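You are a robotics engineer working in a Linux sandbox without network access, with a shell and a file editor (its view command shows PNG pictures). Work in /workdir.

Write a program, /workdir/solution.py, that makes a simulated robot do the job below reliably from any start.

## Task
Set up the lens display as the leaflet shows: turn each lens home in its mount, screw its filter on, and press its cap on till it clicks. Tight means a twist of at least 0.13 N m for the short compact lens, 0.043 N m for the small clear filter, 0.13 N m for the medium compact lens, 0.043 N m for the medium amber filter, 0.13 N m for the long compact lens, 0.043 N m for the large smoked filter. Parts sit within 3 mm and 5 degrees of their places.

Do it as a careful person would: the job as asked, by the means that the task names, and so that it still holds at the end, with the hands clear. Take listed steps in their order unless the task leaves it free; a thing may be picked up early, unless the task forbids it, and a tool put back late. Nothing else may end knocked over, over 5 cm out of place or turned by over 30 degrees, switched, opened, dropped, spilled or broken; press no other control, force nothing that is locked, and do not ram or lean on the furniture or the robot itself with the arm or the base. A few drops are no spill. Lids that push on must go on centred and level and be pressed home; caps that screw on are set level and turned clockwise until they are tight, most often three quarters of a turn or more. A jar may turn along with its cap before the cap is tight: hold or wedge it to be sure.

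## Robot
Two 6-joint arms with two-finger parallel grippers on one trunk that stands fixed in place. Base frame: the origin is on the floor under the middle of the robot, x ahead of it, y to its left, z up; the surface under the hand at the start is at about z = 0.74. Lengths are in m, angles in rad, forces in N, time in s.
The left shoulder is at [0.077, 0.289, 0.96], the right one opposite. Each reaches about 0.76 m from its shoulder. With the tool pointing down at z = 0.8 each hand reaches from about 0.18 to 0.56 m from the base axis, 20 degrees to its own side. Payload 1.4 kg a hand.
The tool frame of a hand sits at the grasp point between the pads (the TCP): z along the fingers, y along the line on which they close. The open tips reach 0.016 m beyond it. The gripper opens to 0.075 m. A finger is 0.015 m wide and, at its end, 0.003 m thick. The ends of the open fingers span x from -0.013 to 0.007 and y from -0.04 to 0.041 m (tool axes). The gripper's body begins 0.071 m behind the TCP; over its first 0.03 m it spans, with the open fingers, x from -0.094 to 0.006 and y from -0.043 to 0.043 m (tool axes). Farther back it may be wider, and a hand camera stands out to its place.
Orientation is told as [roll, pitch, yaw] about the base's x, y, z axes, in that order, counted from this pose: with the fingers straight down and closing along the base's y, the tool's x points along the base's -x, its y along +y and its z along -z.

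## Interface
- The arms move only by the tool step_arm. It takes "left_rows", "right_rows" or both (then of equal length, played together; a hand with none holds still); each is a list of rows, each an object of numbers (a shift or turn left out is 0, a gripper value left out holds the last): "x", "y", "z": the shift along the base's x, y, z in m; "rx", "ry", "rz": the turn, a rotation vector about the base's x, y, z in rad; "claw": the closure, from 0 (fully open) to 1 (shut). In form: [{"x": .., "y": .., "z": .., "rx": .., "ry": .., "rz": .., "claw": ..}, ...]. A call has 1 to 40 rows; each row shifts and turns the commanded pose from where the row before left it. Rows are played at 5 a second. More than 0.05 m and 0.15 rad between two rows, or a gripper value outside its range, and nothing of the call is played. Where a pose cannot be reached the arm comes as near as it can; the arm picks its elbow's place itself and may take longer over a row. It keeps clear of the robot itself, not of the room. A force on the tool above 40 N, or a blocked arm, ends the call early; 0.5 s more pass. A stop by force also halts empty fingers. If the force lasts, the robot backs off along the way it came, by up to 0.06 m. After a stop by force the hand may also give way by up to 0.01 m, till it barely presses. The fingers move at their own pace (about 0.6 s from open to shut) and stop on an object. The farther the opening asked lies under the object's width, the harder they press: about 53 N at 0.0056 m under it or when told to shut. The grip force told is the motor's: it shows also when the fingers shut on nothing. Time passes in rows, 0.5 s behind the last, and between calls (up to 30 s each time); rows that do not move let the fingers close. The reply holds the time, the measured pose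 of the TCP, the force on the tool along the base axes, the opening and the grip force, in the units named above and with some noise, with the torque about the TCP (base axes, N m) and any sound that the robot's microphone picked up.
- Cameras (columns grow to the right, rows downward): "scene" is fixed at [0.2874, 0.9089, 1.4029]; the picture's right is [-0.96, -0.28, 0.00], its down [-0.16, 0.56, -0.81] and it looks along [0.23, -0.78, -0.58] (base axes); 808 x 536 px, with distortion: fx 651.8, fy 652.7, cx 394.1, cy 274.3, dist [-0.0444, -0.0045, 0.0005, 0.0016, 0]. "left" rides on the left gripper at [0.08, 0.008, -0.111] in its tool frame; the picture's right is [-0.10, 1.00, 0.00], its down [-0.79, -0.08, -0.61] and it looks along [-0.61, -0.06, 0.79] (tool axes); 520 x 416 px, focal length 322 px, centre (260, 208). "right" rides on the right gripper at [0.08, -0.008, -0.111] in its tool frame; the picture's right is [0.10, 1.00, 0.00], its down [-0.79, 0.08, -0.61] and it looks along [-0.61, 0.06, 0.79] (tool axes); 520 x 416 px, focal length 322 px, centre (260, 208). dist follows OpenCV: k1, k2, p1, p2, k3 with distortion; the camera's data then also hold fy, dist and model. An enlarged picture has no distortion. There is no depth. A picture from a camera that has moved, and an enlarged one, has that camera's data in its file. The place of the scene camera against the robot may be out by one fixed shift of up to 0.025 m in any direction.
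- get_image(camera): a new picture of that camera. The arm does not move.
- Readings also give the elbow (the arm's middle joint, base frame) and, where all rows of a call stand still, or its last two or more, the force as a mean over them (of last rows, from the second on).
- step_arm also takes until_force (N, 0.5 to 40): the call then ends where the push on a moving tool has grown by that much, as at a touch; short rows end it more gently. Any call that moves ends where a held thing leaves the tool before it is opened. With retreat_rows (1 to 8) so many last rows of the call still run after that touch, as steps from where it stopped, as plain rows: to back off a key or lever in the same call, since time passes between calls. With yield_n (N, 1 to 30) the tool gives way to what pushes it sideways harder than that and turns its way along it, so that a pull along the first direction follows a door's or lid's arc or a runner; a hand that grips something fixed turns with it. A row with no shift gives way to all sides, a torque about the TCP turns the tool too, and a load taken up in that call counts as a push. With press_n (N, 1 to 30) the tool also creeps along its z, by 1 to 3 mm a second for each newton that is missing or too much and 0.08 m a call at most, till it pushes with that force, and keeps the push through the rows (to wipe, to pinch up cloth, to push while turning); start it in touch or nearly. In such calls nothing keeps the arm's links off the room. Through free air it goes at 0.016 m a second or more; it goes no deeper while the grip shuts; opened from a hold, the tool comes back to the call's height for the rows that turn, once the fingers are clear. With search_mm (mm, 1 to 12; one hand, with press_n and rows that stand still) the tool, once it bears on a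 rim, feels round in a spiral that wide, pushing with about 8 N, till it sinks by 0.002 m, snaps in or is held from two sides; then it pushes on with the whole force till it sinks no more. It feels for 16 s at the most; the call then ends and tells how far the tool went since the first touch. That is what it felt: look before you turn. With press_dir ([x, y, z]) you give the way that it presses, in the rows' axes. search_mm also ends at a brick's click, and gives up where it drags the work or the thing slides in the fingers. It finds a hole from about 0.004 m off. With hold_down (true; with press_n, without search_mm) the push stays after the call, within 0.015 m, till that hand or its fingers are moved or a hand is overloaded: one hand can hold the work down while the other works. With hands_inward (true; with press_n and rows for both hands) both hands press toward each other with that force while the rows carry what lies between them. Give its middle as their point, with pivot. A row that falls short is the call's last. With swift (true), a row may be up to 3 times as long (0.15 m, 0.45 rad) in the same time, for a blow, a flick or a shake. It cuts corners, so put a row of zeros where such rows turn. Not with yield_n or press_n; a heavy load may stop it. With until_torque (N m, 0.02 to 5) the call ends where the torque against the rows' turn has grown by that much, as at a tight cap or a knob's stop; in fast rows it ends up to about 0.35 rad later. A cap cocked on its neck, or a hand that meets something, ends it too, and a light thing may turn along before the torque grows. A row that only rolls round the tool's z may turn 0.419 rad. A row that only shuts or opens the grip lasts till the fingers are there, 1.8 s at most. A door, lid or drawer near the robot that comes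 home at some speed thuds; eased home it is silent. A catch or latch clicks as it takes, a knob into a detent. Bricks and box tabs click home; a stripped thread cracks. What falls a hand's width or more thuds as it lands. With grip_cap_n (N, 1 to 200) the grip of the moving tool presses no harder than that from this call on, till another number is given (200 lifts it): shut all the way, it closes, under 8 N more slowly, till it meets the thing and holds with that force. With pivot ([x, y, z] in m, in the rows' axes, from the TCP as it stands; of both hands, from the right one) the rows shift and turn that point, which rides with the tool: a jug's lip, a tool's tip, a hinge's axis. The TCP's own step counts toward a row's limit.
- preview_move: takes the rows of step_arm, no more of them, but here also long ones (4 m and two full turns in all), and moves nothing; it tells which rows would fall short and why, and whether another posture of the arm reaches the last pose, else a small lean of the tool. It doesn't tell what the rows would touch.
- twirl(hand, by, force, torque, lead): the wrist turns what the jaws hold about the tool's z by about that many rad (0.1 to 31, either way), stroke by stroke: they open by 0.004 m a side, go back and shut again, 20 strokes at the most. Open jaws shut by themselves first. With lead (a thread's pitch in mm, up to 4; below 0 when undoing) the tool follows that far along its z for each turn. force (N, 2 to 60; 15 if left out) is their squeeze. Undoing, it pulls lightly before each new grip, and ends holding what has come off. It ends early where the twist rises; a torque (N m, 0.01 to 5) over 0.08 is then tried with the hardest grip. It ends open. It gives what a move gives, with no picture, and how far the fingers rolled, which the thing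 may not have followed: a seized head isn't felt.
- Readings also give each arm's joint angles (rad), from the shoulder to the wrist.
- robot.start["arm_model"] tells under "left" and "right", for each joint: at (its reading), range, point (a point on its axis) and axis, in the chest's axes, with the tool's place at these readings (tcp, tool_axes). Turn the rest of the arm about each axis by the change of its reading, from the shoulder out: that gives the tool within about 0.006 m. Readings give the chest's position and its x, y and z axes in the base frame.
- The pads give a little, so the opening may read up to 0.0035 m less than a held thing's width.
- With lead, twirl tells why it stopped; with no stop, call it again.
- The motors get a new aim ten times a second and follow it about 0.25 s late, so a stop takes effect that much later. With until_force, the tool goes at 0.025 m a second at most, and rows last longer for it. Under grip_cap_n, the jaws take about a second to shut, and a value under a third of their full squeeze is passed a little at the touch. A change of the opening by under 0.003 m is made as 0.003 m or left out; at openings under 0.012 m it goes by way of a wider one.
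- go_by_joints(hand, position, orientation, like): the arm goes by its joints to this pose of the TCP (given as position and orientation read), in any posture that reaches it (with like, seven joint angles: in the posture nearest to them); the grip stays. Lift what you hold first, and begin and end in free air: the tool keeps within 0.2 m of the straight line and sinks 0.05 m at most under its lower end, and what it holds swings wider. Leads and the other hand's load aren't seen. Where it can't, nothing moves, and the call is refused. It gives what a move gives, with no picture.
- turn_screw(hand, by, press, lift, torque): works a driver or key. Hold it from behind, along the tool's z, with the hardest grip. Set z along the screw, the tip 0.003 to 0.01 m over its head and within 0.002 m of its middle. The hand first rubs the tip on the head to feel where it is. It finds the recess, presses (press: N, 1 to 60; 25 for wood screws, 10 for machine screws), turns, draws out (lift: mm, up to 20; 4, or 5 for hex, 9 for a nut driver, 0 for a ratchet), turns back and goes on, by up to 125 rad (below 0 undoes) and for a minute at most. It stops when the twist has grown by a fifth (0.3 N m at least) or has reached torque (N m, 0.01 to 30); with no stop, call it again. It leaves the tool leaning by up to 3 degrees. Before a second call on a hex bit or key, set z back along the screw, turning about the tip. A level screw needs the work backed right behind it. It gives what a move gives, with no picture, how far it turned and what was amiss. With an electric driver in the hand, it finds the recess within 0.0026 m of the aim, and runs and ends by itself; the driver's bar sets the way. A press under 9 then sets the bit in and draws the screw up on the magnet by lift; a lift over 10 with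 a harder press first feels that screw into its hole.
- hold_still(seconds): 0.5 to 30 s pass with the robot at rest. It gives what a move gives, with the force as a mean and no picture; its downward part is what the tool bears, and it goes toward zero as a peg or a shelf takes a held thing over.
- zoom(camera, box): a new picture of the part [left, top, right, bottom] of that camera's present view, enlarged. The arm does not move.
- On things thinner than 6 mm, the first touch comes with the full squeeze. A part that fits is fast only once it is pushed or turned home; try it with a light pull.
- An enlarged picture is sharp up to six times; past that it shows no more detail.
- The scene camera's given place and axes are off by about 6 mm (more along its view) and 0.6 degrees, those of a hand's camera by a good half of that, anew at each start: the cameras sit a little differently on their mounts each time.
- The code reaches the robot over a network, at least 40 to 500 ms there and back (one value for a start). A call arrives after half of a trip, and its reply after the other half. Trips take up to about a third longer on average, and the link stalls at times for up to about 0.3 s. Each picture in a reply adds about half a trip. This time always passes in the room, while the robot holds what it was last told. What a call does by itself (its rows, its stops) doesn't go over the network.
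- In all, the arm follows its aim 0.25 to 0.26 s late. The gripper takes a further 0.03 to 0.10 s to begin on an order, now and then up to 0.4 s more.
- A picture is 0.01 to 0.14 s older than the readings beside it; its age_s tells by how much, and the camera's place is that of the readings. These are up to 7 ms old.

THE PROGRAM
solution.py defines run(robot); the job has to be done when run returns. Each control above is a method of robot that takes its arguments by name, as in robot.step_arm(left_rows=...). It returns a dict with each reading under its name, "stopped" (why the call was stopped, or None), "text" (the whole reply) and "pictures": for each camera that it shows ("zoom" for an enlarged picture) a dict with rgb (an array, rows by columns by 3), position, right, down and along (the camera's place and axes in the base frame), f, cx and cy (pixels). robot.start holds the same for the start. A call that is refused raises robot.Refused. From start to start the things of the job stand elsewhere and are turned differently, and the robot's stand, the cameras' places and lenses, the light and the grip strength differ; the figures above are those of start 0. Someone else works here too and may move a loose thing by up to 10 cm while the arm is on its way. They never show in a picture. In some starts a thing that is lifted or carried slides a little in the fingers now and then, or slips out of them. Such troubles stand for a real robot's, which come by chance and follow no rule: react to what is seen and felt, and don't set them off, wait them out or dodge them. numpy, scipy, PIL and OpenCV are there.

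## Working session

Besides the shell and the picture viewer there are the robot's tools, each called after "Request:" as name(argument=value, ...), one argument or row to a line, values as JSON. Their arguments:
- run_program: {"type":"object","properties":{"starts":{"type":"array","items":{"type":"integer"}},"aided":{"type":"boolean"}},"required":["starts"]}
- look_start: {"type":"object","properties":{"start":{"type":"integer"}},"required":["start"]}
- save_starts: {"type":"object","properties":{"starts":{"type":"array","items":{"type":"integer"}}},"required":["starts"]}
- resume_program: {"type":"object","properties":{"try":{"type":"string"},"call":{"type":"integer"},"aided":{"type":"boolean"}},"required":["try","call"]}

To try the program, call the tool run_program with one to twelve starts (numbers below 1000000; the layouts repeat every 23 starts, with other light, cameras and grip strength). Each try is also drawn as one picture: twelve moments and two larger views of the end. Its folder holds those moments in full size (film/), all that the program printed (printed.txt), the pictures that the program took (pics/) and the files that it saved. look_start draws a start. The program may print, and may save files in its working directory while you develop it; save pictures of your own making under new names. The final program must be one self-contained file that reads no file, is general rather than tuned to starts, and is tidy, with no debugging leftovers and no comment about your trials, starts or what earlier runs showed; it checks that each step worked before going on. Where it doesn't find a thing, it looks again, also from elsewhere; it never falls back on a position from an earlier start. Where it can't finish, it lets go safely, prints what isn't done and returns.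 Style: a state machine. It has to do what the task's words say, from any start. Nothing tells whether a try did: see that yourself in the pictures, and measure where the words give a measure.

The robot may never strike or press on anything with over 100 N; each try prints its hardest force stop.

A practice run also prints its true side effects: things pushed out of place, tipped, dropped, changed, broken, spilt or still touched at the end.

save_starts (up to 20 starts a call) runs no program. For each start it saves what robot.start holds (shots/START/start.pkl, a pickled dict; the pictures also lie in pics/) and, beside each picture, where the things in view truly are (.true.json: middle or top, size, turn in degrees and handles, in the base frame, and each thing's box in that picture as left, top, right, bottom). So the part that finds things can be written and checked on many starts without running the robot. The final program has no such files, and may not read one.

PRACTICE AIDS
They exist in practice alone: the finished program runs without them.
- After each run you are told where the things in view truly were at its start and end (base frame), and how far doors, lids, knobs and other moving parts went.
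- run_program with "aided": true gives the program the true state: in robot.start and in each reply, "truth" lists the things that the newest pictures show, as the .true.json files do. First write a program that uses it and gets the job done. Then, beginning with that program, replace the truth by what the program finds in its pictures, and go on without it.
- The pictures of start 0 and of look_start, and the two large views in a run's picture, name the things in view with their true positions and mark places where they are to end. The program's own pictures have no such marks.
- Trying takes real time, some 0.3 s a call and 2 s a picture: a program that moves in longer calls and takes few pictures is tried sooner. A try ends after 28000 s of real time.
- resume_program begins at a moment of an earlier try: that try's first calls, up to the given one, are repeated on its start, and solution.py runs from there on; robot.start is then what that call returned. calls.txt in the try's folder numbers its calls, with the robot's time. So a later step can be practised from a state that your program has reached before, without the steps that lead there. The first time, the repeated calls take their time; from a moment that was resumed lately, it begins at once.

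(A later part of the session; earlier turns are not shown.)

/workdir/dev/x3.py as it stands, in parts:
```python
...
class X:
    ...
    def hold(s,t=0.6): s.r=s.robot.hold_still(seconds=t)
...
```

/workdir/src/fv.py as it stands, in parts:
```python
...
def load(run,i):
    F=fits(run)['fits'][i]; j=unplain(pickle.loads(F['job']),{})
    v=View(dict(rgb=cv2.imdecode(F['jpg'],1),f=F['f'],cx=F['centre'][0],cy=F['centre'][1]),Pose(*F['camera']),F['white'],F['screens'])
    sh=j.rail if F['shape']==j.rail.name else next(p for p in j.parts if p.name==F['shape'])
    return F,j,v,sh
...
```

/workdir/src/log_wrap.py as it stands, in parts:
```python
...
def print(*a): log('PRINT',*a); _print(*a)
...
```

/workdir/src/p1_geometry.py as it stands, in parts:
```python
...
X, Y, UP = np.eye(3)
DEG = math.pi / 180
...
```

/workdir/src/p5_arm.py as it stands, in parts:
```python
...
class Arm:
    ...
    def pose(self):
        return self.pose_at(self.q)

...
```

Request:
run_program(
  starts=[16,20,10,22],
  aided=true,
)

```text
start 16: the program ran to its end; ended at 1244 s after 770 calls; force stops 0; side effects: show cap short is still touched; picture: runs/031_start16/film.png
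truly, at the start (base frame, m): lens display rail middle [0.474, 0.047, 0.752], turned -10.0 degrees; short compact lens middle [0.575, 0.272, 0.76], turned 24.0 degrees; small clear filter middle [0.47, -0.28, 0.759], turned -111.0 degrees; small pinch cap middle [0.534, -0.189, 0.759], turned -106.0 degrees; medium compact lens middle [0.351, 0.242, 0.767], turned -63.0 degrees; medium amber filter middle [0.445, -0.122, 0.759], turned -91.0 degrees; medium pinch cap middle [0.547, -0.268, 0.759], turned -92.0 degrees; long compact lens middle [0.656, 0.465, 0.769], turned 38.0 degrees; large smoked filter middle [0.457, -0.201, 0.759], turned -71.0 degrees; large pinch cap middle [0.522, -0.11, 0.759], turned -78.0 degrees; filter board middle [0.496, -0.195, 0.747], turned -81.0 degrees
truly, at the end (base frame, m): lens display rail middle [0.474, 0.047, 0.752], turned -10.0 degrees; short compact lens middle [0.385, 0.072, 0.778], turned -77.0 degrees; small clear filter middle [0.385, 0.072, 0.801], turned 116.0 degrees; small pinch cap middle [0.381, 0.074, 0.835], turned -27.0 degrees; medium compact lens middle [0.476, 0.056, 0.785], turned -144.0 degrees; medium amber filter middle [0.476, 0.056, 0.815], turned -82.0 degrees; medium pinch cap middle [0.547, -0.268, 0.759], turned -92.0 degrees; long compact lens middle [0.566, 0.039, 0.797], turned -2.0 degrees; large smoked filter middle [0.566, 0.039, 0.839], turned -61.0 degrees; large pinch cap middle [0.522, -0.11, 0.759], turned -78.0 degrees; filter board middle [0.496, -0.195, 0.747], turned -81.0 degrees; lens holder middle [0.535, 0.42, 0.747], turned -122.0 degrees; leaflet middle [0.79, 0.171, 0.873], turned -83.0 degrees
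small cap: it does not go into its seat
small cap: the way is beyond the right arm's reach
small cap: the way is beyond the right arm's reach
small cap: the way is beyond the right arm's reach
small cap: the way is beyond the right arm's reach
small cap: the way is beyond the right arm's reach
small cap: the way is beyond the right arm's reach
small cap: the way is beyond the right arm's reach
small cap: the way is beyond the right arm's reach
small cap: the way is beyond the right arm's reach
small cap: the way is beyond the right arm's reach
small cap: the way is beyond the right arm's reach
small cap: the way is beyond the right arm's reach
Not done: small cap, medium cap, large cap

start 20: the program ran to its end; ended at 1290 s after 914 calls; force stops 0; side effects: none; picture: runs/031_start20/film.png
truly, at the start (base frame, m): lens display rail middle [0.476, 0.074, 0.752], turned 95.0 degrees; short compact lens middle [0.71, 0.402, 0.76], turned 156.0 degrees; small clear filter middle [0.508, -0.365, 0.759], turned -84.0 degrees; small pinch cap middle [0.524, -0.255, 0.759], turned -79.0 degrees; medium compact lens middle [0.343, 0.279, 0.767], turned -165.0 degrees; medium amber filter middle [0.414, -0.236, 0.759], turned -64.0 degrees; medium pinch cap middle [0.571, -0.319, 0.759], turned -65.0 degrees; long compact lens middle [0.393, 0.488, 0.769], turned 87.0 degrees; large smoked filter middle [0.461, -0.301, 0.759], turned -44.0 degrees; large pinch cap middle [0.477, -0.19, 0.759], turned -51.0 degrees; lens holder middle [0.535, 0.37, 0.747], turned -122.0 degrees; filter board middle [0.492, -0.278, 0.747], turned -54.0 degrees
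truly, at the end (base frame, m): lens display rail middle [0.476, 0.073, 0.752], turned 95.0 degrees; short compact lens middle [0.474, -0.019, 0.778], turned 17.0 degrees; small clear filter middle [0.502, 0.02, 0.761], turned -127.0 degrees; small pinch cap middle [0.524, -0.255, 0.759], turned -79.0 degrees; medium compact lens middle [0.467, 0.073, 0.785], turned 104.0 degrees; medium amber filter middle [0.467, 0.073, 0.815], turned -33.0 degrees; medium pinch cap middle [0.467, 0.073, 0.822], turned -24.0 degrees; long compact lens middle [0.459, 0.164, 0.797], turned -8.0 degrees; large smoked filter middle [0.459, 0.164, 0.839], turned 5.0 degrees; large pinch cap middle [0.459, 0.164, 0.846], turned -21.0 degrees; lens holder middle [0.535, 0.37, 0.747], turned -122.0 degrees; filter board middle [0.492, -0.278, 0.747], turned -54.0 degrees
short lens: the way it sits in the hand, it can't be put there
clear filter: the fingers do not get a hold of it on its seat
clear filter: no arm can take it where it is
clear filter: a place is beyond the left arm's reach
clear filter: a place is beyond the left arm's reach
clear filter: a place is beyond the left arm's reach
clear filter: a place is beyond the left arm's reach
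clear filter: a place is beyond the left arm's reach
clear filter: a place is beyond the left arm's reach
clear filter: a place is beyond the left arm's reach
clear filter: a place is beyond the left arm's reach
smoked filter: the way it sits in the hand, it can't be put there
Not done: clear filter, small cap

start 10: the program ran to its end; ended at 1165 s after 828 calls; force stops 0; side effects: none; picture: runs/031_start10/film.png
truly, at the start (base frame, m): lens display rail middle [0.518, 0.132, 0.752], turned 155.0 degrees; short compact lens middle [0.436, 0.516, 0.76], turned -112.0 degrees; small clear filter middle [0.516, -0.228, 0.759], turned -84.0 degrees; small pinch cap middle [0.533, -0.118, 0.759], turned -79.0 degrees; medium compact lens middle [0.666, 0.304, 0.767], turned 121.0 degrees; medium amber filter middle [0.423, -0.098, 0.759], turned -64.0 degrees; medium pinch cap middle [0.58, -0.183, 0.759], turned -65.0 degrees; long compact lens middle [0.546, 0.307, 0.769], turned 50.0 degrees; large smoked filter middle [0.47, -0.163, 0.759], turned -44.0 degrees; large pinch cap middle [0.486, -0.053, 0.759], turned -51.0 degrees; filter board middle [0.501, -0.141, 0.747], turned -54.0 degrees; lens holder middle [0.535, 0.42, 0.747], turned -122.0 degrees
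truly, at the end (base frame, m): lens display rail middle [0.518, 0.132, 0.752], turned 155.0 degrees; short compact lens middle [0.598, 0.085, 0.778], turned 138.0 degrees; small clear filter middle [0.598, 0.085, 0.801], turned -21.0 degrees; small pinch cap middle [0.598, 0.085, 0.808], turned -59.0 degrees; medium compact lens middle [0.515, 0.124, 0.785], turned 12.0 degrees; medium amber filter middle [0.515, 0.124, 0.816], turned -177.0 degrees; medium pinch cap middle [0.515, 0.124, 0.823], turned -37.0 degrees; long compact lens middle [0.431, 0.163, 0.797], turned -13.0 degrees; large smoked filter middle [0.431, 0.163, 0.839], turned -13.0 degrees; large pinch cap middle [0.431, 0.163, 0.846], turned -31.0 degrees; lens holder middle [0.535, 0.42, 0.747], turned -122.0 degrees
small cap: its seat is not to be seen
large cap: its seat is not to be seen
The lens display is set up.

start 22: the program ran to its end; ended at 1060 s after 594 calls; force stops 0; side effects: none; picture: runs/031_start22/film.png
truly, at the start (base frame, m): lens display rail middle [0.399, 0.104, 0.752], turned -179.0 degrees; short compact lens middle [0.58, 0.478, 0.76], turned 160.0 degrees; small clear filter middle [0.485, -0.217, 0.759], turned -69.0 degrees; small pinch cap middle [0.473, -0.106, 0.759], turned -64.0 degrees; medium compact lens middle [0.436, 0.457, 0.767], turned 172.0 degrees; medium amber filter middle [0.362, -0.115, 0.759], turned -49.0 degrees; medium pinch cap middle [0.535, -0.157, 0.759], turned -50.0 degrees; long compact lens middle [0.405, 0.192, 0.769], turned -133.0 degrees; large smoked filter middle [0.424, -0.166, 0.759], turned -29.0 degrees; large pinch cap middle [0.411, -0.055, 0.759], turned -36.0 degrees; lens holder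 middle [0.568, 0.286, 0.747], turned -135.0 degrees; filter board middle [0.448, -0.136, 0.747], turned -39.0 degrees
truly, at the end (base frame, m): lens display rail middle [0.4, 0.104, 0.752], turned -179.0 degrees; short compact lens middle [0.492, 0.096, 0.778], turned 119.0 degrees; small clear filter middle [0.485, -0.217, 0.759], turned -69.0 degrees; small pinch cap middle [0.473, -0.106, 0.759], turned -64.0 degrees; medium compact lens middle [0.4, 0.095, 0.785], turned 51.0 degrees; medium amber filter middle [0.4, 0.095, 0.815], turned -30.0 degrees; medium pinch cap middle [0.4, 0.095, 0.822], turned -21.0 degrees; long compact lens middle [0.308, 0.094, 0.797], turned -147.0 degrees; large smoked filter middle [0.308, 0.094, 0.839], turned 10.0 degrees; large pinch cap middle [0.308, 0.094, 0.846], turned -17.0 degrees
short lens: it is not to be seen on its seat
short lens: it is not to be seen on its seat
short lens: it is not to be seen on its seat
short lens: it is not to be seen on its seat
short lens: it is not to be seen on its seat
short lens: it is not to be seen on its seat
short lens: it is not to be seen on its seat
short lens: it is not to be seen on its seat
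short lens: it is not to be seen on its seat
short lens: it is not to be seen on its seat
Not done: short lens, clear filter, small cap
```

```bash
cd /workdir/src; cat lg.py; python lg.py 31_22 '== insert short' 50
```

```text
"""lg.py RUN_START 'from regex' [nlines] : compact log view"""
import sys,re
a,b=sys.argv[1].split('_'); L=open(f'/workdir/runs/{int(a):03d}_start{b}/log.txt').read().split('\n')
i=next(k for k,l in enumerate(L) if re.search(sys.argv[2],l)); n=int(sys.argv[3]) if len(sys.argv)>3 else 40
for l in [l for l in L[i:] if '== plan' not in l][:n]:
    l=re.sub(r'^ *(\d+) +[\d.]+ +',r'\1 ',l); l=l.replace('; the commanded pose is now the measured one','').replace('the torque grew by the amount asked','torque').replace('.0 ',' ').replace('.0]',']')
    print(l[:170])
75 == insert short lens left [573.5 491.7 760.7] true [575 476 775] tilt 1 yaw 158.0
78 match#3 short lens held FAIL 0.29 27 d [0.5 0.2 0.7] tilt 2.2
79 match#4 short lens held OK 0.94 147 d [-2 0.9 -27.3] tilt 1.1
80 match#5 lens display rail  OK 0.98 96 d [-1.8 2.8 1.2] tilt 0.4
83 match#6 lens display rail  OK 0.95 110 d [0.5 0.3 -1.2] tilt 0.3
101 settle [1 -0.9 3.9] -> [-0.9 0.3 -0.8] rot 0.2 calls 17
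105 lower [-2.1 0.8 2.4] rot 0.4 calls 4 true [492 96 782] tilt 7 yaw 118.0
108 == tighten short lens left [494.7 101.6 778.7] true [490 97 781] tilt 8 yaw 118.0
111 match#7 short lens  FAIL 0.40 63 d [0.4 0.6 -2.3] tilt 0.2
111 PRINT short lens: it is not to be seen on its seat
111 == recover short lens left [494.7 101.6 778.7] true [490 97 781] tilt 8 yaw 118.0
117 match#8 short lens  OK 0.64 139 d [0.9 -1.6 -3.7] tilt 2.8
117 sits True
117 == seated short lens left [495.6 100 774.9] true [490 97 781] tilt 8 yaw 118.0
117 == tighten short lens left [495.6 100 774.9] true [490 97 781] tilt 8 yaw 118.0
120 match#9 short lens  FAIL 0.47 74 d [-4.2 6.9 -1.8] tilt 0.2
120 PRINT short lens: it is not to be seen on its seat
120 == recover short lens left [495.6 100 774.9] true [490 97 781] tilt 8 yaw 118.0
126 match#10 short lens  OK 0.64 140 d [-0.1 -0.5 -0] tilt 2.7
126 sits True
126 == seated short lens left [495.5 99.5 774.9] true [490 97 781] tilt 8 yaw 118.0
126 == tighten short lens left [495.5 99.5 774.9] true [490 97 781] tilt 8 yaw 118.0
129 match#11 short lens  FAIL 0.48 75 d [-3.9 7.6 -1.8] tilt 0.3
129 PRINT short lens: it is not to be seen on its seat
129 == recover short lens left [495.5 99.5 774.9] true [490 97 781] tilt 8 yaw 118.0
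135 match#12 short lens  OK 0.65 142 d [-0.3 0.4 0.4] tilt 2.7
135 sits True
135 == seated short lens left [495.2 99.9 775.3] true [490 97 781] tilt 8 yaw 118.0
135 == tighten short lens left [495.2 99.9 775.3] true [490 97 781] tilt 8 yaw 118.0
138 match#13 short lens  FAIL 0.42 65 d [-0.6 2.4 0.8] tilt 0.2
138 PRINT short lens: it is not to be seen on its seat
138 == recover short lens left [495.2 99.9 775.3] true [490 97 781] tilt 8 yaw 118.0
144 match#14 short lens  OK 0.63 139 d [0.1 -0.1 -0.1] tilt 2.6
144 sits True
144 == seated short lens left [495.3 99.8 775.2] true [490 97 781] tilt 8 yaw 118.0
144 == tighten short lens left [495.3 99.8 775.2] true [490 97 781] tilt 8 yaw 118.0
147 match#15 short lens  FAIL 0.47 74 d [-3.8 7.3 -1.9] tilt 0.2
147 PRINT short lens: it is not to be seen on its seat
147 == recover short lens left [495.3 99.8 775.2] true [490 97 781] tilt 8 yaw 118.0
153 match#16 short lens  OK 0.63 139 d [0.3 -0.3 -0.3] tilt 2.7
153 sits True
153 == seated short lens left [495.6 99.5 774.9] true [490 97 781] tilt 8 yaw 118.0
153 == tighten short lens left [495.6 99.5 774.9] true [490 97 781] tilt 8 yaw 118.0
156 match#17 short lens  FAIL 0.49 76 d [-4.2 7.7 -1.8] tilt 0.2
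156 PRINT short lens: it is not to be seen on its seat
156 == recover short lens left [495.6 99.5 774.9] true [490 97 781] tilt 8 yaw 118.0
162 match#18 short lens  OK 0.64 141 d [-0.3 0.3 0.3] tilt 2.7
162 sits True
162 == seated short lens left [495.3 99.9 775.1] true [490 97 781] tilt 8 yaw 118.0
162 == tighten short lens left [495.3 99.9 775.1] true [490 97 781] tilt 8 yaw 118.0
```

```bash
cd /workdir/src; python lg.py 31_20 '== plan clear' 75; grep -c "sync moved" ../runs/031*/log.txt
```

```text
290 move right lean 10 cost 0.1 seat spots 53
290 == pick clear filter left [502.6 -366.9 754.5] true [508 -365 759] tilt 0 yaw -84.0
292 sync moved [-1.4 -3 0.3] lead [ 0.3 -0.6  0.4  0.7 -0.1  0.1] [ 0.1 -0.6  0.3  0.1 -0.1  0. ]
295 match#30 clear filter  OK 0.96 137 d [-1.6 0.5 1.2] tilt 0.9
296 settle [1.3 0 2.4] -> [1.3 0 2.4] rot 0.6 calls 0
298 match#31 clear filter  OK 0.95 134 d [-0.6 0.7 -0.1] tilt 1.1
299 settle [-0.9 -0.4 3.3] -> [-0.6 0 0.7] rot 0.4 calls 1
300 grip [40.6] 32.6 moved [2.9 -0.7 -0.2]
301 == insert clear filter right [500.4 -365.7 755.6] true [503 -365 801] tilt 1 yaw -84.0
303 sync moved [3.3 2.7 4.8] lead [ 0.3  0.3 -0.5 -0.4 -0.3 -0.4] [ 0.3  0.2  0.8 -0.4 -0.2 -0.4]
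304 match#32 clear filter held OK 0.98 120 d [-1 -0.3 0.1] tilt 0.9
305 match#33 short lens  OK 0.97 153 d [6.6 4 0.7] tilt 0.6
308 match#34 short lens  FAIL 0.02 2 d [0.4 -0.9 -0.1] tilt 0.0
326 settle [-0.2 -0.5 -1.8] -> [0.4 0.8 -0.6] rot 0.5 calls 17
329 lower [-0.5 0.3 -1.4] rot 0.1 calls 3 true [481 -11 803] tilt 1 yaw -34.0
332 == tighten clear filter right [479.1 -10.6 802.5] true [481 -11 803] tilt 0 yaw -34.0
335 match#35 short lens  OK 0.83 177 d [-5.9 -3.9 -1.8] tilt 0.7
337 match#36 short lens  OK 0.73 122 d [-2.8 -0.8 1] tilt 0.7
339 settle [4.4 -0.6 -5.7] -> [-1.1 0.3 -0.8] rot 0.3 calls 2
340 grip [0] 42.9 moved [-6 -0.8 1.5]
352 settle [-7.1 -0.6 2.3] -> [-1.1 -0.4 -0.2] rot 0.3 calls 11
353 grip [0] 30 moved [-0.1 0.5 0.2]
361 settle [-3 -0.9 2.2] -> [0.2 -0.6 0.7] rot 0.3 calls 7
362 grip [0] 43 moved [0.1 -0.1 -0.3]
367 settle [-4.2 -4.1 2.9] -> [1.1 -0.8 -0.1] rot 0.2 calls 4
368 grip [47.9] 16.6 moved [2 1.5 1.9]
369 PRINT clear filter: the fingers do not get a hold of it on its seat
369 == recover clear filter right [470.4 -15.3 801.7] true [502 20 761] tilt 0 yaw -127.0
375 match#37 short lens  OK 0.79 131 d [2.9 -3.4 -0.4] tilt 0.1
376 match#38 short lens  OK 0.94 150 d [-0 0.1 -0.4] tilt 0.3
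376 match#39 short lens  OK 0.78 129 d [-0.1 0.1 -0.2] tilt 0.2
376 sits False
376 == find clear filter right [470.4 -15.3 801.7] true [502 20 761] tilt 0 yaw -127.0
378 sync moved [0.6 0.2 2.1] lead [-0.1  0.9 -1.2  0.7  0.4  0.3] [-0.1  0.9 -0.7  0.3  0.4  0.3]
379 search#40 clear filter nowhere true [502 20 761] tilt 0 yaw -127.0
382 search#41 clear filter [501.8 21.9 758.7][ 0.   -0.01  1.  ] true [502 20 761] tilt 0 yaw -127.0
387 search#42 clear filter nowhere true [502 20 761] tilt 0 yaw -127.0
390 search#43 clear filter nowhere true [502 20 761] tilt 0 yaw -127.0
390 PRINT clear filter: no arm can take it where it is
390 == recover clear filter left nowhere true [502 20 761] tilt 0 yaw -127.0
393 == find clear filter left nowhere true [502 20 761] tilt 0 yaw -127.0
398 match#44 short lens  OK 0.77 125 d [-2 2.2 -1.5] tilt 0.3
399 match#45 short lens  OK 0.94 147 d [0.1 0.1 -0.1] tilt 0.4
399 match#46 short lens  OK 0.78 126 d [0 -0 0.1] tilt 0.4
399 sits False
402 search#47 clear filter nowhere true [502 20 761] tilt 0 yaw -127.0
405 search#48 clear filter [467.1 287.4 753.7][-0. -0.  1.] true [502 20 761] tilt 0 yaw -127.0
410 search#49 clear filter nowhere true [502 20 761] tilt 0 yaw -127.0
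413 search#50 clear filter nowhere true [502 20 761] tilt 0 yaw -127.0
413 PRINT clear filter: a place is beyond the left arm's reach
413 == recover clear filter left nowhere true [502 20 761] tilt 0 yaw -127.0
416 == find clear filter left nowhere true [502 20 761] tilt 0 yaw -127.0
421 match#51 short lens  OK 0.74 165 d [-0 0.3 -0.4] tilt 0.3
422 match#52 short lens  OK 0.86 186 d [0.1 -0 -0.1] tilt 0.4
422 match#53 short lens  OK 0.74 164 d [-0 -0.1 0.1] tilt 0.3
422 sits False
425 search#54 clear filter nowhere true [502 20 761] tilt 0 yaw -127.0
428 search#55 clear filter [468.5 287.9 753.7][ 0.   -0.01  1.  ] true [502 20 761] tilt 0 yaw -127.0
433 search#56 clear filter nowhere true [502 20 761] tilt 0 yaw -127.0
436 search#57 clear filter nowhere true [502 20 761] tilt 0 yaw -127.0
436 PRINT clear filter: a place is beyond the left arm's reach
436 == recover clear filter left nowhere true [502 20 761] tilt 0 yaw -127.0
439 == find clear filter left nowhere true [502 20 761] tilt 0 yaw -127.0
444 match#58 short lens  OK 0.73 163 d [0.1 0.2 0.2] tilt 0.3
445 match#59 short lens  OK 0.87 190 d [0.1 0 -0.1] tilt 0.3
445 match#60 short lens  OK 0.75 169 d [0 -0 -0] tilt 0.3
445 sits False
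448 search#61 clear filter nowhere true [502 20 761] tilt 0 yaw -127.0
451 search#62 clear filter [466.5 286 754.3][-0.   -0.01  1.  ] true [502 20 761] tilt 0 yaw -127.0
456 search#63 clear filter nowhere true [502 20 761] tilt 0 yaw -127.0
459 search#64 clear filter nowhere true [502 20 761] tilt 0 yaw -127.0
459 PRINT clear filter: a place is beyond the left arm's reach
459 == recover clear filter left nowhere true [502 20 761] tilt 0 yaw -127.0
462 == find clear filter left nowhere true [502 20 761] tilt 0 yaw -127.0
467 match#65 short lens  OK 0.73 162 d [-0.1 -0.2 0.1] tilt 0.3
../runs/031_start10/log.txt:3
../runs/031_start16/log.txt:12
../runs/031_start20/log.txt:5
../runs/031_start22/log.txt:1
```

```bash
cd /workdir/src; python lg.py 31_16 '== plan small cap' 80
```

```text
666 move right lean 15 cost 0.2 seat spots 61
666 == pick small cap left [538.2 -194.8 751] true [534 -189 759] tilt 0 yaw -106.0
670 sync moved [0.1 2.2 0.7] lead [ 0.4  0.5 -0.4 -0.2 -0.5 -0.5] [ 0.1  0.6 -0.4 -0.1 -0.6 -0.5]
671 match#54 small cap  OK 0.97 76 d [-4.7 3.5 6.2] tilt 0.9
672 settle [0.8 -0.4 -1.2] -> [0.8 -0.4 -1.2] rot 0.2 calls 0
674 match#55 small cap  OK 0.86 67 d [-0.6 0.6 0.4] tilt 1.3
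678 settle [-1.2 -1.3 4.9] -> [-0.6 0.2 -0.5] rot 0.2 calls 4
679 grip [40.5] 30.7 moved [0.8 -0.5 0.8]
680 == insert small cap right [533 -190.7 757.6] true [529 -188 802] tilt 1 yaw -106.0
682 sync moved [-1.3 -0.8 -2.6] lead [ 0.3  1.  -1.   0.7  0.4  0.1] [ 0.3  1.  -1.6  0.9  0.5  0.2]
683 match#56 small cap held OK 1.00 56 d [0 1.1 1.4] tilt 1.6
684 match#57 short lens  OK 0.97 69 d [1.3 -2.5 -3.3] tilt 0.3
687 match#58 short lens  OK 0.95 121 d [1.2 -1.7 1.5] tilt 0.4
693 settle [-0.8 1.9 2.7] -> [-0 -0.5 -0] rot 0.1 calls 5
696 lower [0.1 0.6 2.2] rot 0.2 calls 3 true [387 75 811] tilt 1 yaw -76.0
696 == press_on small cap right [385.1 77.4 821.5] true [387 75 811] tilt 1 yaw -76.0
697 press [-0. -0. -7.] moved [-1 0.7 -0.4] rot 0.2 F [-2.2, -1.1, 5.3] gap [40.5]
698 press [ -0.  -0. -10.] moved [-0.5 0.2 -1] rot 0.2 F [-0.5, -0.7, 8] gap [40.5]
699 press [ -0.  -0. -13.] moved [-0.5 -0.3 -1.7] rot 0.3 F [0.5, 0.8, 11.2] gap [40.5]
700 press [ -0.  -0. -16.] moved [-1.1 -0.3 -2.6] rot 0.4 F [0.4, -0.5, 15.4] gap [40.3]
701 press [ -0.  -0. -19.] moved [-1.1 -0.8 -3.5] rot 0.4 F [-1.0, 0.2, 17.7] gap [40.3]
702 == withdraw small cap right [385.1 77.4 821.5] true [387 74 810] tilt 3 yaw -76.0
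703 == insert small cap right [385.1 77.4 821.5] true [386 73 828] tilt 2 yaw -76.0
706 match#59 small cap held OK 1.00 56 d [-0.8 0.6 0.3] tilt 3.8
707 match#60 short lens  OK 0.80 106 d [-1.3 1.8 -2.1] tilt 0.4
710 match#61 short lens  OK 0.81 95 d [-0.7 0.4 1.8] tilt 0.2
714 settle [-1 -2.2 -2.3] -> [-0.3 0.4 -1.1] rot 0.2 calls 3
717 lower [-0.4 -0.1 2.3] rot 0.1 calls 3 true [385 75 810] tilt 0 yaw -76.0
717 == press_on small cap right [384.3 74.6 818.3] true [385 75 810] tilt 0 yaw -76.0
718 press [-0. -0. -7.] moved [0.9 -1.1 -0.1] rot 0.1 F [0.3, 0.4, 6] gap [40.3]
719 press [ -0.  -0. -10.] moved [0.3 -0.4 -0.5] rot 0.2 F [0.8, -0.1, 9] gap [40.3]
720 press [ -0.  -0. -13.] moved [0.9 -1.3 -1.2] rot 0.3 F [-0.1, -0.4, 11.8] gap [40.3]
721 press [ -0.  -0. -16.] moved [-0.5 -0.3 -2.5] rot 0.4 F [-0.3, -0.6, 13.6] gap [40.3]
722 press [ -0.  -0. -19.] moved [-0.3 -1.4 -3.3] rot 0.4 F [-0.7, -2.0, 16.5] gap [40.3]
723 == withdraw small cap right [384.3 74.6 818.3] true [385 75 810] tilt 2 yaw -76.0
724 == insert small cap right [384.3 74.6 818.3] true [385 72 830] tilt 2 yaw -76.0
727 match#62 small cap held OK 1.00 49 d [-0.6 0.8 0.4] tilt 3.1
728 match#63 short lens  OK 0.82 118 d [0.4 0.1 -1.6] tilt 0.3
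731 match#64 short lens  OK 0.80 90 d [-0.4 -0.2 1.2] tilt 0.3
739 settle [1.2 -0.8 1.3] -> [-0.2 -0 0.8] rot 0.3 calls 7
743 lower [0.4 1.3 2.7] rot 0.5 calls 4 true [385 75 810] tilt 0 yaw -76.0
743 == press_on small cap right [383 74.6 818.5] true [385 75 810] tilt 0 yaw -76.0
744 press [-0. -0. -7.] moved [-0.1 -0 -0.2] rot 0.2 F [0.7, 0.1, 8.7] gap [40.3]
745 press [ -0.  -0. -10.] moved [-0.3 -0.4 -0.9] rot 0.1 F [-1.0, -1.0, 9.4] gap [40.3]
746 press [ -0.  -0. -13.] moved [0.2 -0.9 -1.2] rot 0.1 F [0.3, -0.1, 13.4] gap [40.3]
747 press [ -0.  -0. -16.] moved [-0.9 -0.5 -2.6] rot 0.2 F [1.0, -0.3, 14.3] gap [40.3]
748 press [ -0.  -0. -19.] moved [-0.1 -1.3 -3.2] rot 0.2 F [-0.3, -0.6, 16.4] gap [40.3]
749 == withdraw small cap right [383 74.6 818.5] true [385 72 810] tilt 2 yaw -76.0
750 == insert small cap right [383 74.6 818.5] true [384 72 831] tilt 2 yaw -76.0
752 sync moved [-1.1 -1.4 -2.1] lead [ 0.3  0.2  0.7  0.  -0.4 -0.5] [ 0.3  0.3 -0.1  0.2 -0.4 -0.5]
753 match#65 small cap held OK 1.00 44 d [-1.8 0.5 0.7] tilt 2.2
754 match#66 short lens  OK 0.93 123 d [-1.4 0.5 0.5] tilt 0.5
757 match#67 short lens  OK 0.80 86 d [-0.1 -0.1 0.2] tilt 0.6
760 settle [-0.2 -1 0.8] -> [-0.1 -0.7 0.8] rot 0.1 calls 2
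763 lower [-1.2 -1.2 2.4] rot 0.3 calls 3 true [382 75 810] tilt 1 yaw -27.0
763 == press_on small cap right [379.2 74.9 816.5] true [382 75 810] tilt 1 yaw -27.0
764 press [-0. -0. -7.] moved [0.5 -0.5 -0.4] rot 0.2 F [-1.2, -3.5, 5.1] gap [40.3]
765 press [ -0.  -0. -10.] moved [-0.1 -0 -0.6] rot 0.1 F [0.3, -0.1, 8] gap [40.3]
766 press [ -0.  -0. -13.] moved [-0.4 0 -1.4] rot 0.2 F [-0.3, -0.6, 11.3] gap [40.3]
767 press [ -0.  -0. -16.] moved [-0.2 -0.6 -2.3] rot 0.2 F [-0.9, -0.6, 15.7] gap [40.3]
768 press [ -0.  -0. -19.] moved [-0 -1.1 -3.1] rot 0.4 F [-0.6, -1.7, 17.1] gap [40.3]
769 == withdraw small cap right [379.2 74.9 816.5] true [381 74 810] tilt 2 yaw -27.0
770 PRINT small cap: it does not go into its seat
770 == recover small cap right [379.2 74.9 816.5] true [381 74 835] tilt 2 yaw -27.0
770 PRINT small cap: the way is beyond the right arm's reach
770 == recover small cap right [381.9 73.2 836.5] true [381 74 835] tilt 2 yaw -27.0
770 PRINT small cap: the way is beyond the right arm's reach
770 == recover small cap right [381.9 73.2 836.5] true [381 74 835] tilt 2 yaw -27.0
770 PRINT small cap: the way is beyond the right arm's reach
770 == recover small cap right [381.9 73.2 836.5] true [381 74 835] tilt 2 yaw -27.0
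770 PRINT small cap: the way is beyond the right arm's reach
770 == recover small cap right [381.9 73.2 836.5] true [381 74 835] tilt 2 yaw -27.0
770 PRINT small cap: the way is beyond the right arm's reach
770 == recover small cap right [381.9 73.2 836.5] true [381 74 835] tilt 2 yaw -27.0
770 PRINT small cap: the way is beyond the right arm's reach
770 == recover small cap right [381.9 73.2 836.5] true [381 74 835] tilt 2 yaw -27.0
770 PRINT small cap: the way is beyond the right arm's reach
770 == recover small cap right [381.9 73.2 836.5] true [381 74 835] tilt 2 yaw -27.0
770 PRINT small cap: the way is beyond the right arm's reach
770 == recover small cap right [381.9 73.2 836.5] true [381 74 835] tilt 2 yaw -27.0
```

```bash
cd /workdir/src; cat fv.py; python fv.py 31_20:32,33,34,35
```

```text
"""fv.py RUN idx,idx,... [cols] : draws logged fits"""
from dv import *
import zlib
def unplain(o,memo):
    if id(o) in memo: return memo[id(o)]
    if isinstance(o,dict) and '__cls' in o:
        x=object.__new__(globals()[o['__cls']]); memo[id(o)]=x
        for k,v in o.items():
            if k!='__cls': setattr(x,k,unplain(v,memo))
        return x
    if isinstance(o,list): return [unplain(x,memo) for x in o]
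    if isinstance(o,tuple): return tuple(unplain(x,memo) for x in o)
    return o
_C={}
def fits(run):
    if run not in _C:
        a,b=run.split('_'); _C.clear(); _C[run]=pickle.load(open(f'/workdir/runs/{int(a):03d}_start{b}/fits.pkl','rb'))
    return _C[run]
def load(run,i):
    F=fits(run)['fits'][i]; j=unplain(pickle.loads(F['job']),{})
    v=View(dict(rgb=cv2.imdecode(F['jpg'],1),f=F['f'],cx=F['centre'][0],cy=F['centre'][1]),Pose(*F['camera']),F['white'],F['screens'])
    sh=j.rail if F['shape']==j.rail.name else next(p for p in j.parts if p.name==F['shape'])
    return F,j,v,sh
def state(run,n,st): return unplain(pickle.loads(fits(run)['snap'][n,st]),{})
if __name__=='__main__':
    ims=[];lab=[]; raw='raw' in sys.argv
    for a in sys.argv[1:]:
        if ':' not in a: continue
        run,idx=a.split(':')
        for i in idx.split(','):
            F,j,v,sh=load(run,int(i)); oth=[p for p in j.parts if p.pose is not None and not (isinstance(sh,Lens) and p in sh.riders())]
            im=draw(v,[] if F['fit'] is None or raw else [(sh,Pose(*F['fit']))],others=oth,blind=not raw)
            ims.append(cv2.resize(im,(520,416))); lab.append(f"{run}#{i} {F['shape']} {F['ok']}")
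    mont(ims,'../v/a.png',min(3,len(ims)),1.0,lab)
```

View /workdir/v/a.png

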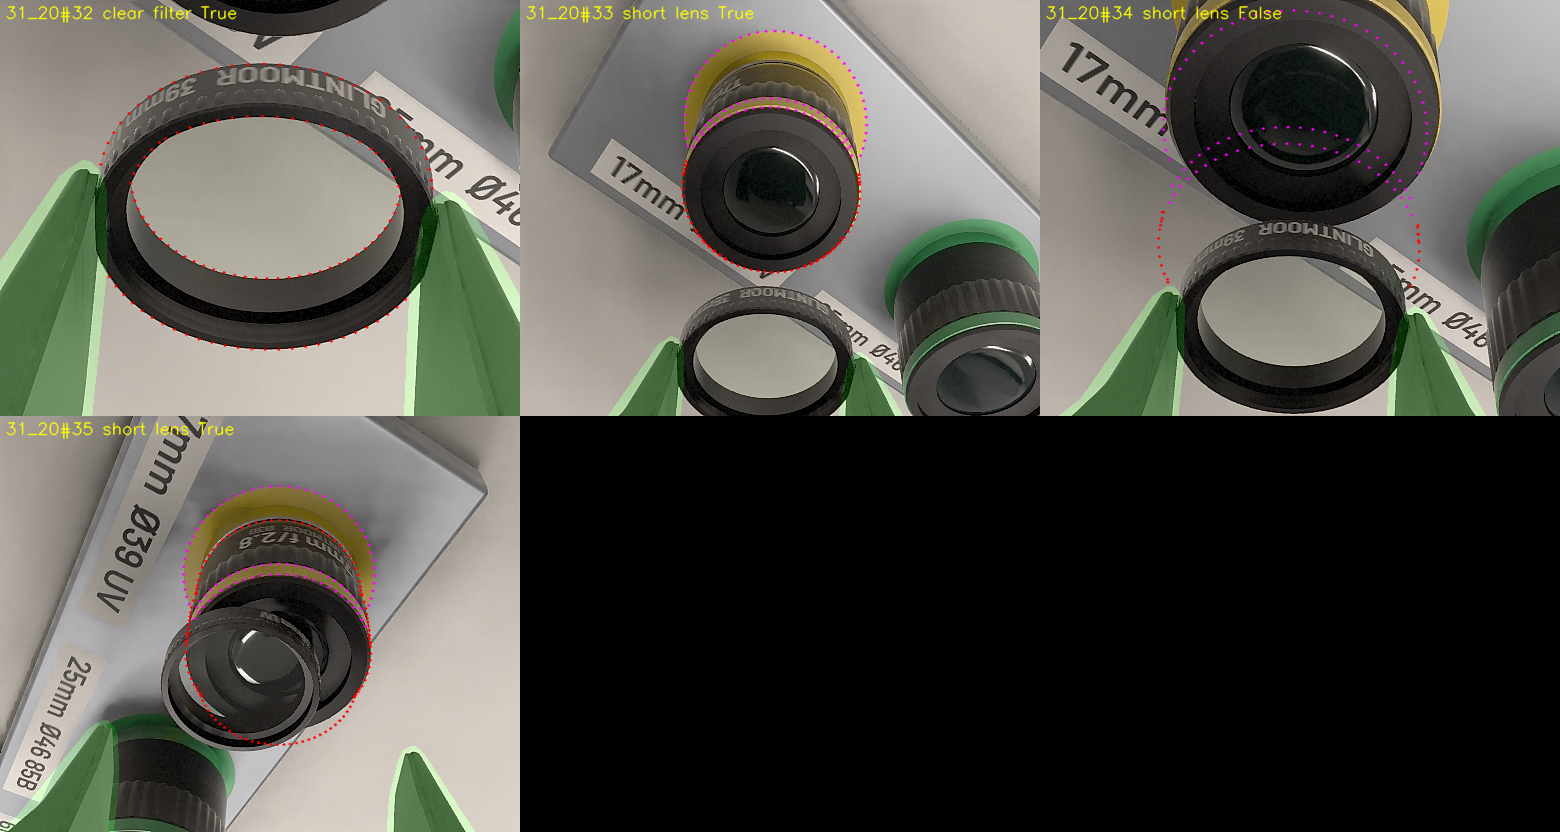

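```bash
cd /workdir/src; cat > t_a.py <<'E'
from fv import *
np.set_printoptions(precision=1,suppress=True,linewidth=200)
for i in (30,31,32,33,34,35,36):
    F,j,v,sh=load('31_20',i); a=j.arm
    t=F['truth']
    print(i,F['n'],'cam',v.camera.p*1000,'q',a.q/DEG,'aim-q',(a.aim-a.q)/DEG,'fit',F['fit'][0]*1000, 'held', None if a.held is None else (a.pose@a.hold@(UP*-0.00475))*1000, t['small clear filter']['centre'])
print(a.offsets/DEG,a.shift)
E
python t_a.py; sed -n 300,310p ../runs/031_start20/calls.txt | cut -c1-250
```

```text
30 295 cam [ 387.9 -351.2  913.1] q [-8.7 41.4 84.4 40.2 90.2  1.1] aim-q [ 0.2  0.2  0.1 -0.7  0.5  0.3] fit [ 501.  -366.3  760.4] held None [0.508, -0.365, 0.759]
31 298 cam [ 392.7 -351.7  873.4] q [-8.6 46.1 85.7 33.8 90.4  1.2] aim-q [ 0.2  0.8 -0.6 -0.2  0.3  0.2] fit [ 500.5 -365.6  760.4] held None [0.508, -0.365, 0.759]
32 304 cam [408.8 -73.2 967.4] q [36.  65.6 26.7 73.1 89.6 -3.9] aim-q [ 0.3  0.4  0.3 -0.1 -0.3 -0.4] fit [486.9  -2.5 858.4] held [487.4  -2.  853.2] [0.483, -0.01, 0.851]
33 305 cam [408.8 -73.2 967.4] q [36.  65.6 26.7 73.1 89.6 -3.9] aim-q [ 0.3  0.4  0.2 -0.1 -0.3 -0.4] fit [479.1 -10.6 799.2] held [486.9  -2.6 853.7] [0.483, -0.01, 0.851]
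34 308 cam [401.4 -81.3 925.7] q [35.8 58.3 49.9 56.5 89.4 -4.3] aim-q [-0.3 -1.6  1.5 -0.8 -0.6 -0.2] fit [479.5 -11.5 799. ] held [479.9  -9.7 812.9] [0.491, -0.004, 0.823]
35 335 cam [ 538.8 -111.2  961.8] q [ 35.9  56.9  44.6  73.3  80.6 -84. ] aim-q [ 0.3  1.6 -2.1  1.1 -0.4 -0.1] fit [473.2 -14.5 797.4] held None [0.481, -0.011, 0.803]
36 337 cam [ 531.8 -107.3  910.6] q [ 36.8  56.7  56.6  61.1  80.6 -83.2] aim-q [ 0.4 -0.3 -1.1  1.6 -0.4  0.7] fit [470.4 -15.3 798.4] held None [0.495, 0.006, 0.804]
[-0.7  0.6  0.2  3.3 -0.4 -0.4] [0. 0. 0.]
300 403.5 s step_arm
301 405.4 s step_arm
302 409.0 s step_arm
303 409.8 s go_by_joints
304 409.9 s zoom
305 410.1 s zoom
306 411.2 s step_arm
307 412.2 s step_arm
308 412.2 s zoom
309 413.3 s step_arm
310 414.0 s step_arm
```

```bash
cd /workdir/src; python fv.py 31_16:56,57,58,59,60,61; cat > t_a.py <<'E'
from fv import *
np.set_printoptions(precision=1,suppress=True,linewidth=200)
for i in range(54,68):
    F,j,v,sh=load('31_16',i); a=j.arm
    t=F['truth']
    h=None if a.held is None else (a.pose@a.hold@(UP*-0.0045))*1000
    print(i,F['n'],F['shape'],'q',a.q/DEG,'aim-q',(a.aim-a.q)/DEG,'fit',F['fit'][0]*1000, 'held-true', None if h is None else h-np.array(t['small pinch cap']['centre'])*1000, 'fit-true', (F['fit'][0]-np.array(t['short compact lens']['centre'])-UP*.02)*1000 if 'lens' in F['shape'] else '')
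print(a.offsets/DEG,a.shift)
E
python t_a.py
```

```text
54 671 small cap q [12.4 48.2 74.4 42.3 88.  -4. ] aim-q [ 0.1  0.6 -0.4 -0.1 -0.5 -0.5] fit [ 533.5 -191.3  761.6] held-true None fit-true 
55 674 small cap q [13.  52.7 73.7 38.8 87.9 -3.5] aim-q [ 0.2  1.  -0.5 -0.7 -0.3  0.3] fit [ 532.9 -190.8  762.1] held-true None fit-true 
56 683 small cap q [49.6 66.2 25.3 73.4 89.4  3.1] aim-q [ 0.2  0.6 -0.9  0.6  0.5  0.1] fit [403.6 105.2 864.4] held-true [-1.5 -0.   0.8] fit-true 
57 684 short lens q [49.6 66.2 25.4 73.3 89.4  3.1] aim-q [ 0.2  0.7 -1.   0.6  0.5  0.1] fit [385.3  74.1 797.1] held-true [-1.4  0.2  1.9] fit-true [ 0.3  2.1 -0.9]
58 687 short lens q [49.2 52.7 59.9 53.2 89.5  2.6] aim-q [-0.5 -0.4  0.8 -0.4 -0.4 -0.5] fit [386.5  72.4 798.6] held-true [ 0.1 -0.6  1.5] fit-true [1.5 0.4 0.6]
59 706 small cap q [49.  59.1 38.5 68.3 89.4  2.4] aim-q [ 0.1  0.6  0.3 -0.2  0.2  0.2] fit [397.8  89.2 866.8] held-true [-1.   0.5  1.1] fit-true 
60 707 short lens q [49.  59.1 38.5 68.3 89.4  2.4] aim-q [ 0.1  0.6  0.3 -0.2  0.2  0.2] fit [385.2  74.2 796.5] held-true [-1.   0.5  1.3] fit-true [ 0.2  2.2 -1.5]
61 710 short lens q [49.1 58.2 50.1 61.8 89.4  2.4] aim-q [ 0.  -0.6  0.2 -0.3 -0.2  0.3] fit [384.5  74.6 798.4] held-true [-1.7  0.6  2.3] fit-true [-0.5  2.6  0.4]
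62 727 small cap q [49.1 57.9 41.1 70.9 89.4  2.4] aim-q [ 0.1  0.6  0.   0.  -0.2  0.4] fit [384.4  74.8 865.5] held-true [-1.4  0.1  0.8] fit-true 
63 728 short lens q [49.1 57.9 41.1 70.9 89.4  2.4] aim-q [ 0.1  0.6  0.1  0.  -0.2  0.4] fit [385.   74.7 796.7] held-true [-1.5  0.   1. ] fit-true [-0.   2.7 -1.3]
64 731 short lens q [49.2 63.2 40.6 69.2 89.5  2.4] aim-q [ 0.  -0.5  0.1 -0.1  0.2  0.2] fit [384.6  74.5 797.9] held-true [-2.   0.6  1.5] fit-true [-0.4  2.5 -0.1]
65 753 small cap q [ 51.   62.7  32.8  80.2  84.4 -45.1] aim-q [ 0.1  0.7 -0.8  0.5 -0.2 -0.6] fit [383.5  74.  862.2] held-true [-1.5  1.2  2.1] fit-true 
66 754 short lens q [ 51.   62.6  32.9  80.1  84.4 -45.1] aim-q [ 0.1  0.7 -0.8  0.5 -0.2 -0.6] fit [383.2  75.  798.4] held-true [-1.7  1.1  2.7] fit-true [-1.8  3.   0.4]
67 757 short lens q [ 51.9  63.8  40.1  73.2  85.9 -44.2] aim-q [ 0.1  0.9 -1.5  0.4  0.6  0.2] fit [383.1  74.9 798.7] held-true [-1.8  0.9  2.5] fit-true [-1.9  2.9  0.7]
[-0.1  0.5 -0.  -0.6  0.3 -3.3] [-0. -0.  0.]
```

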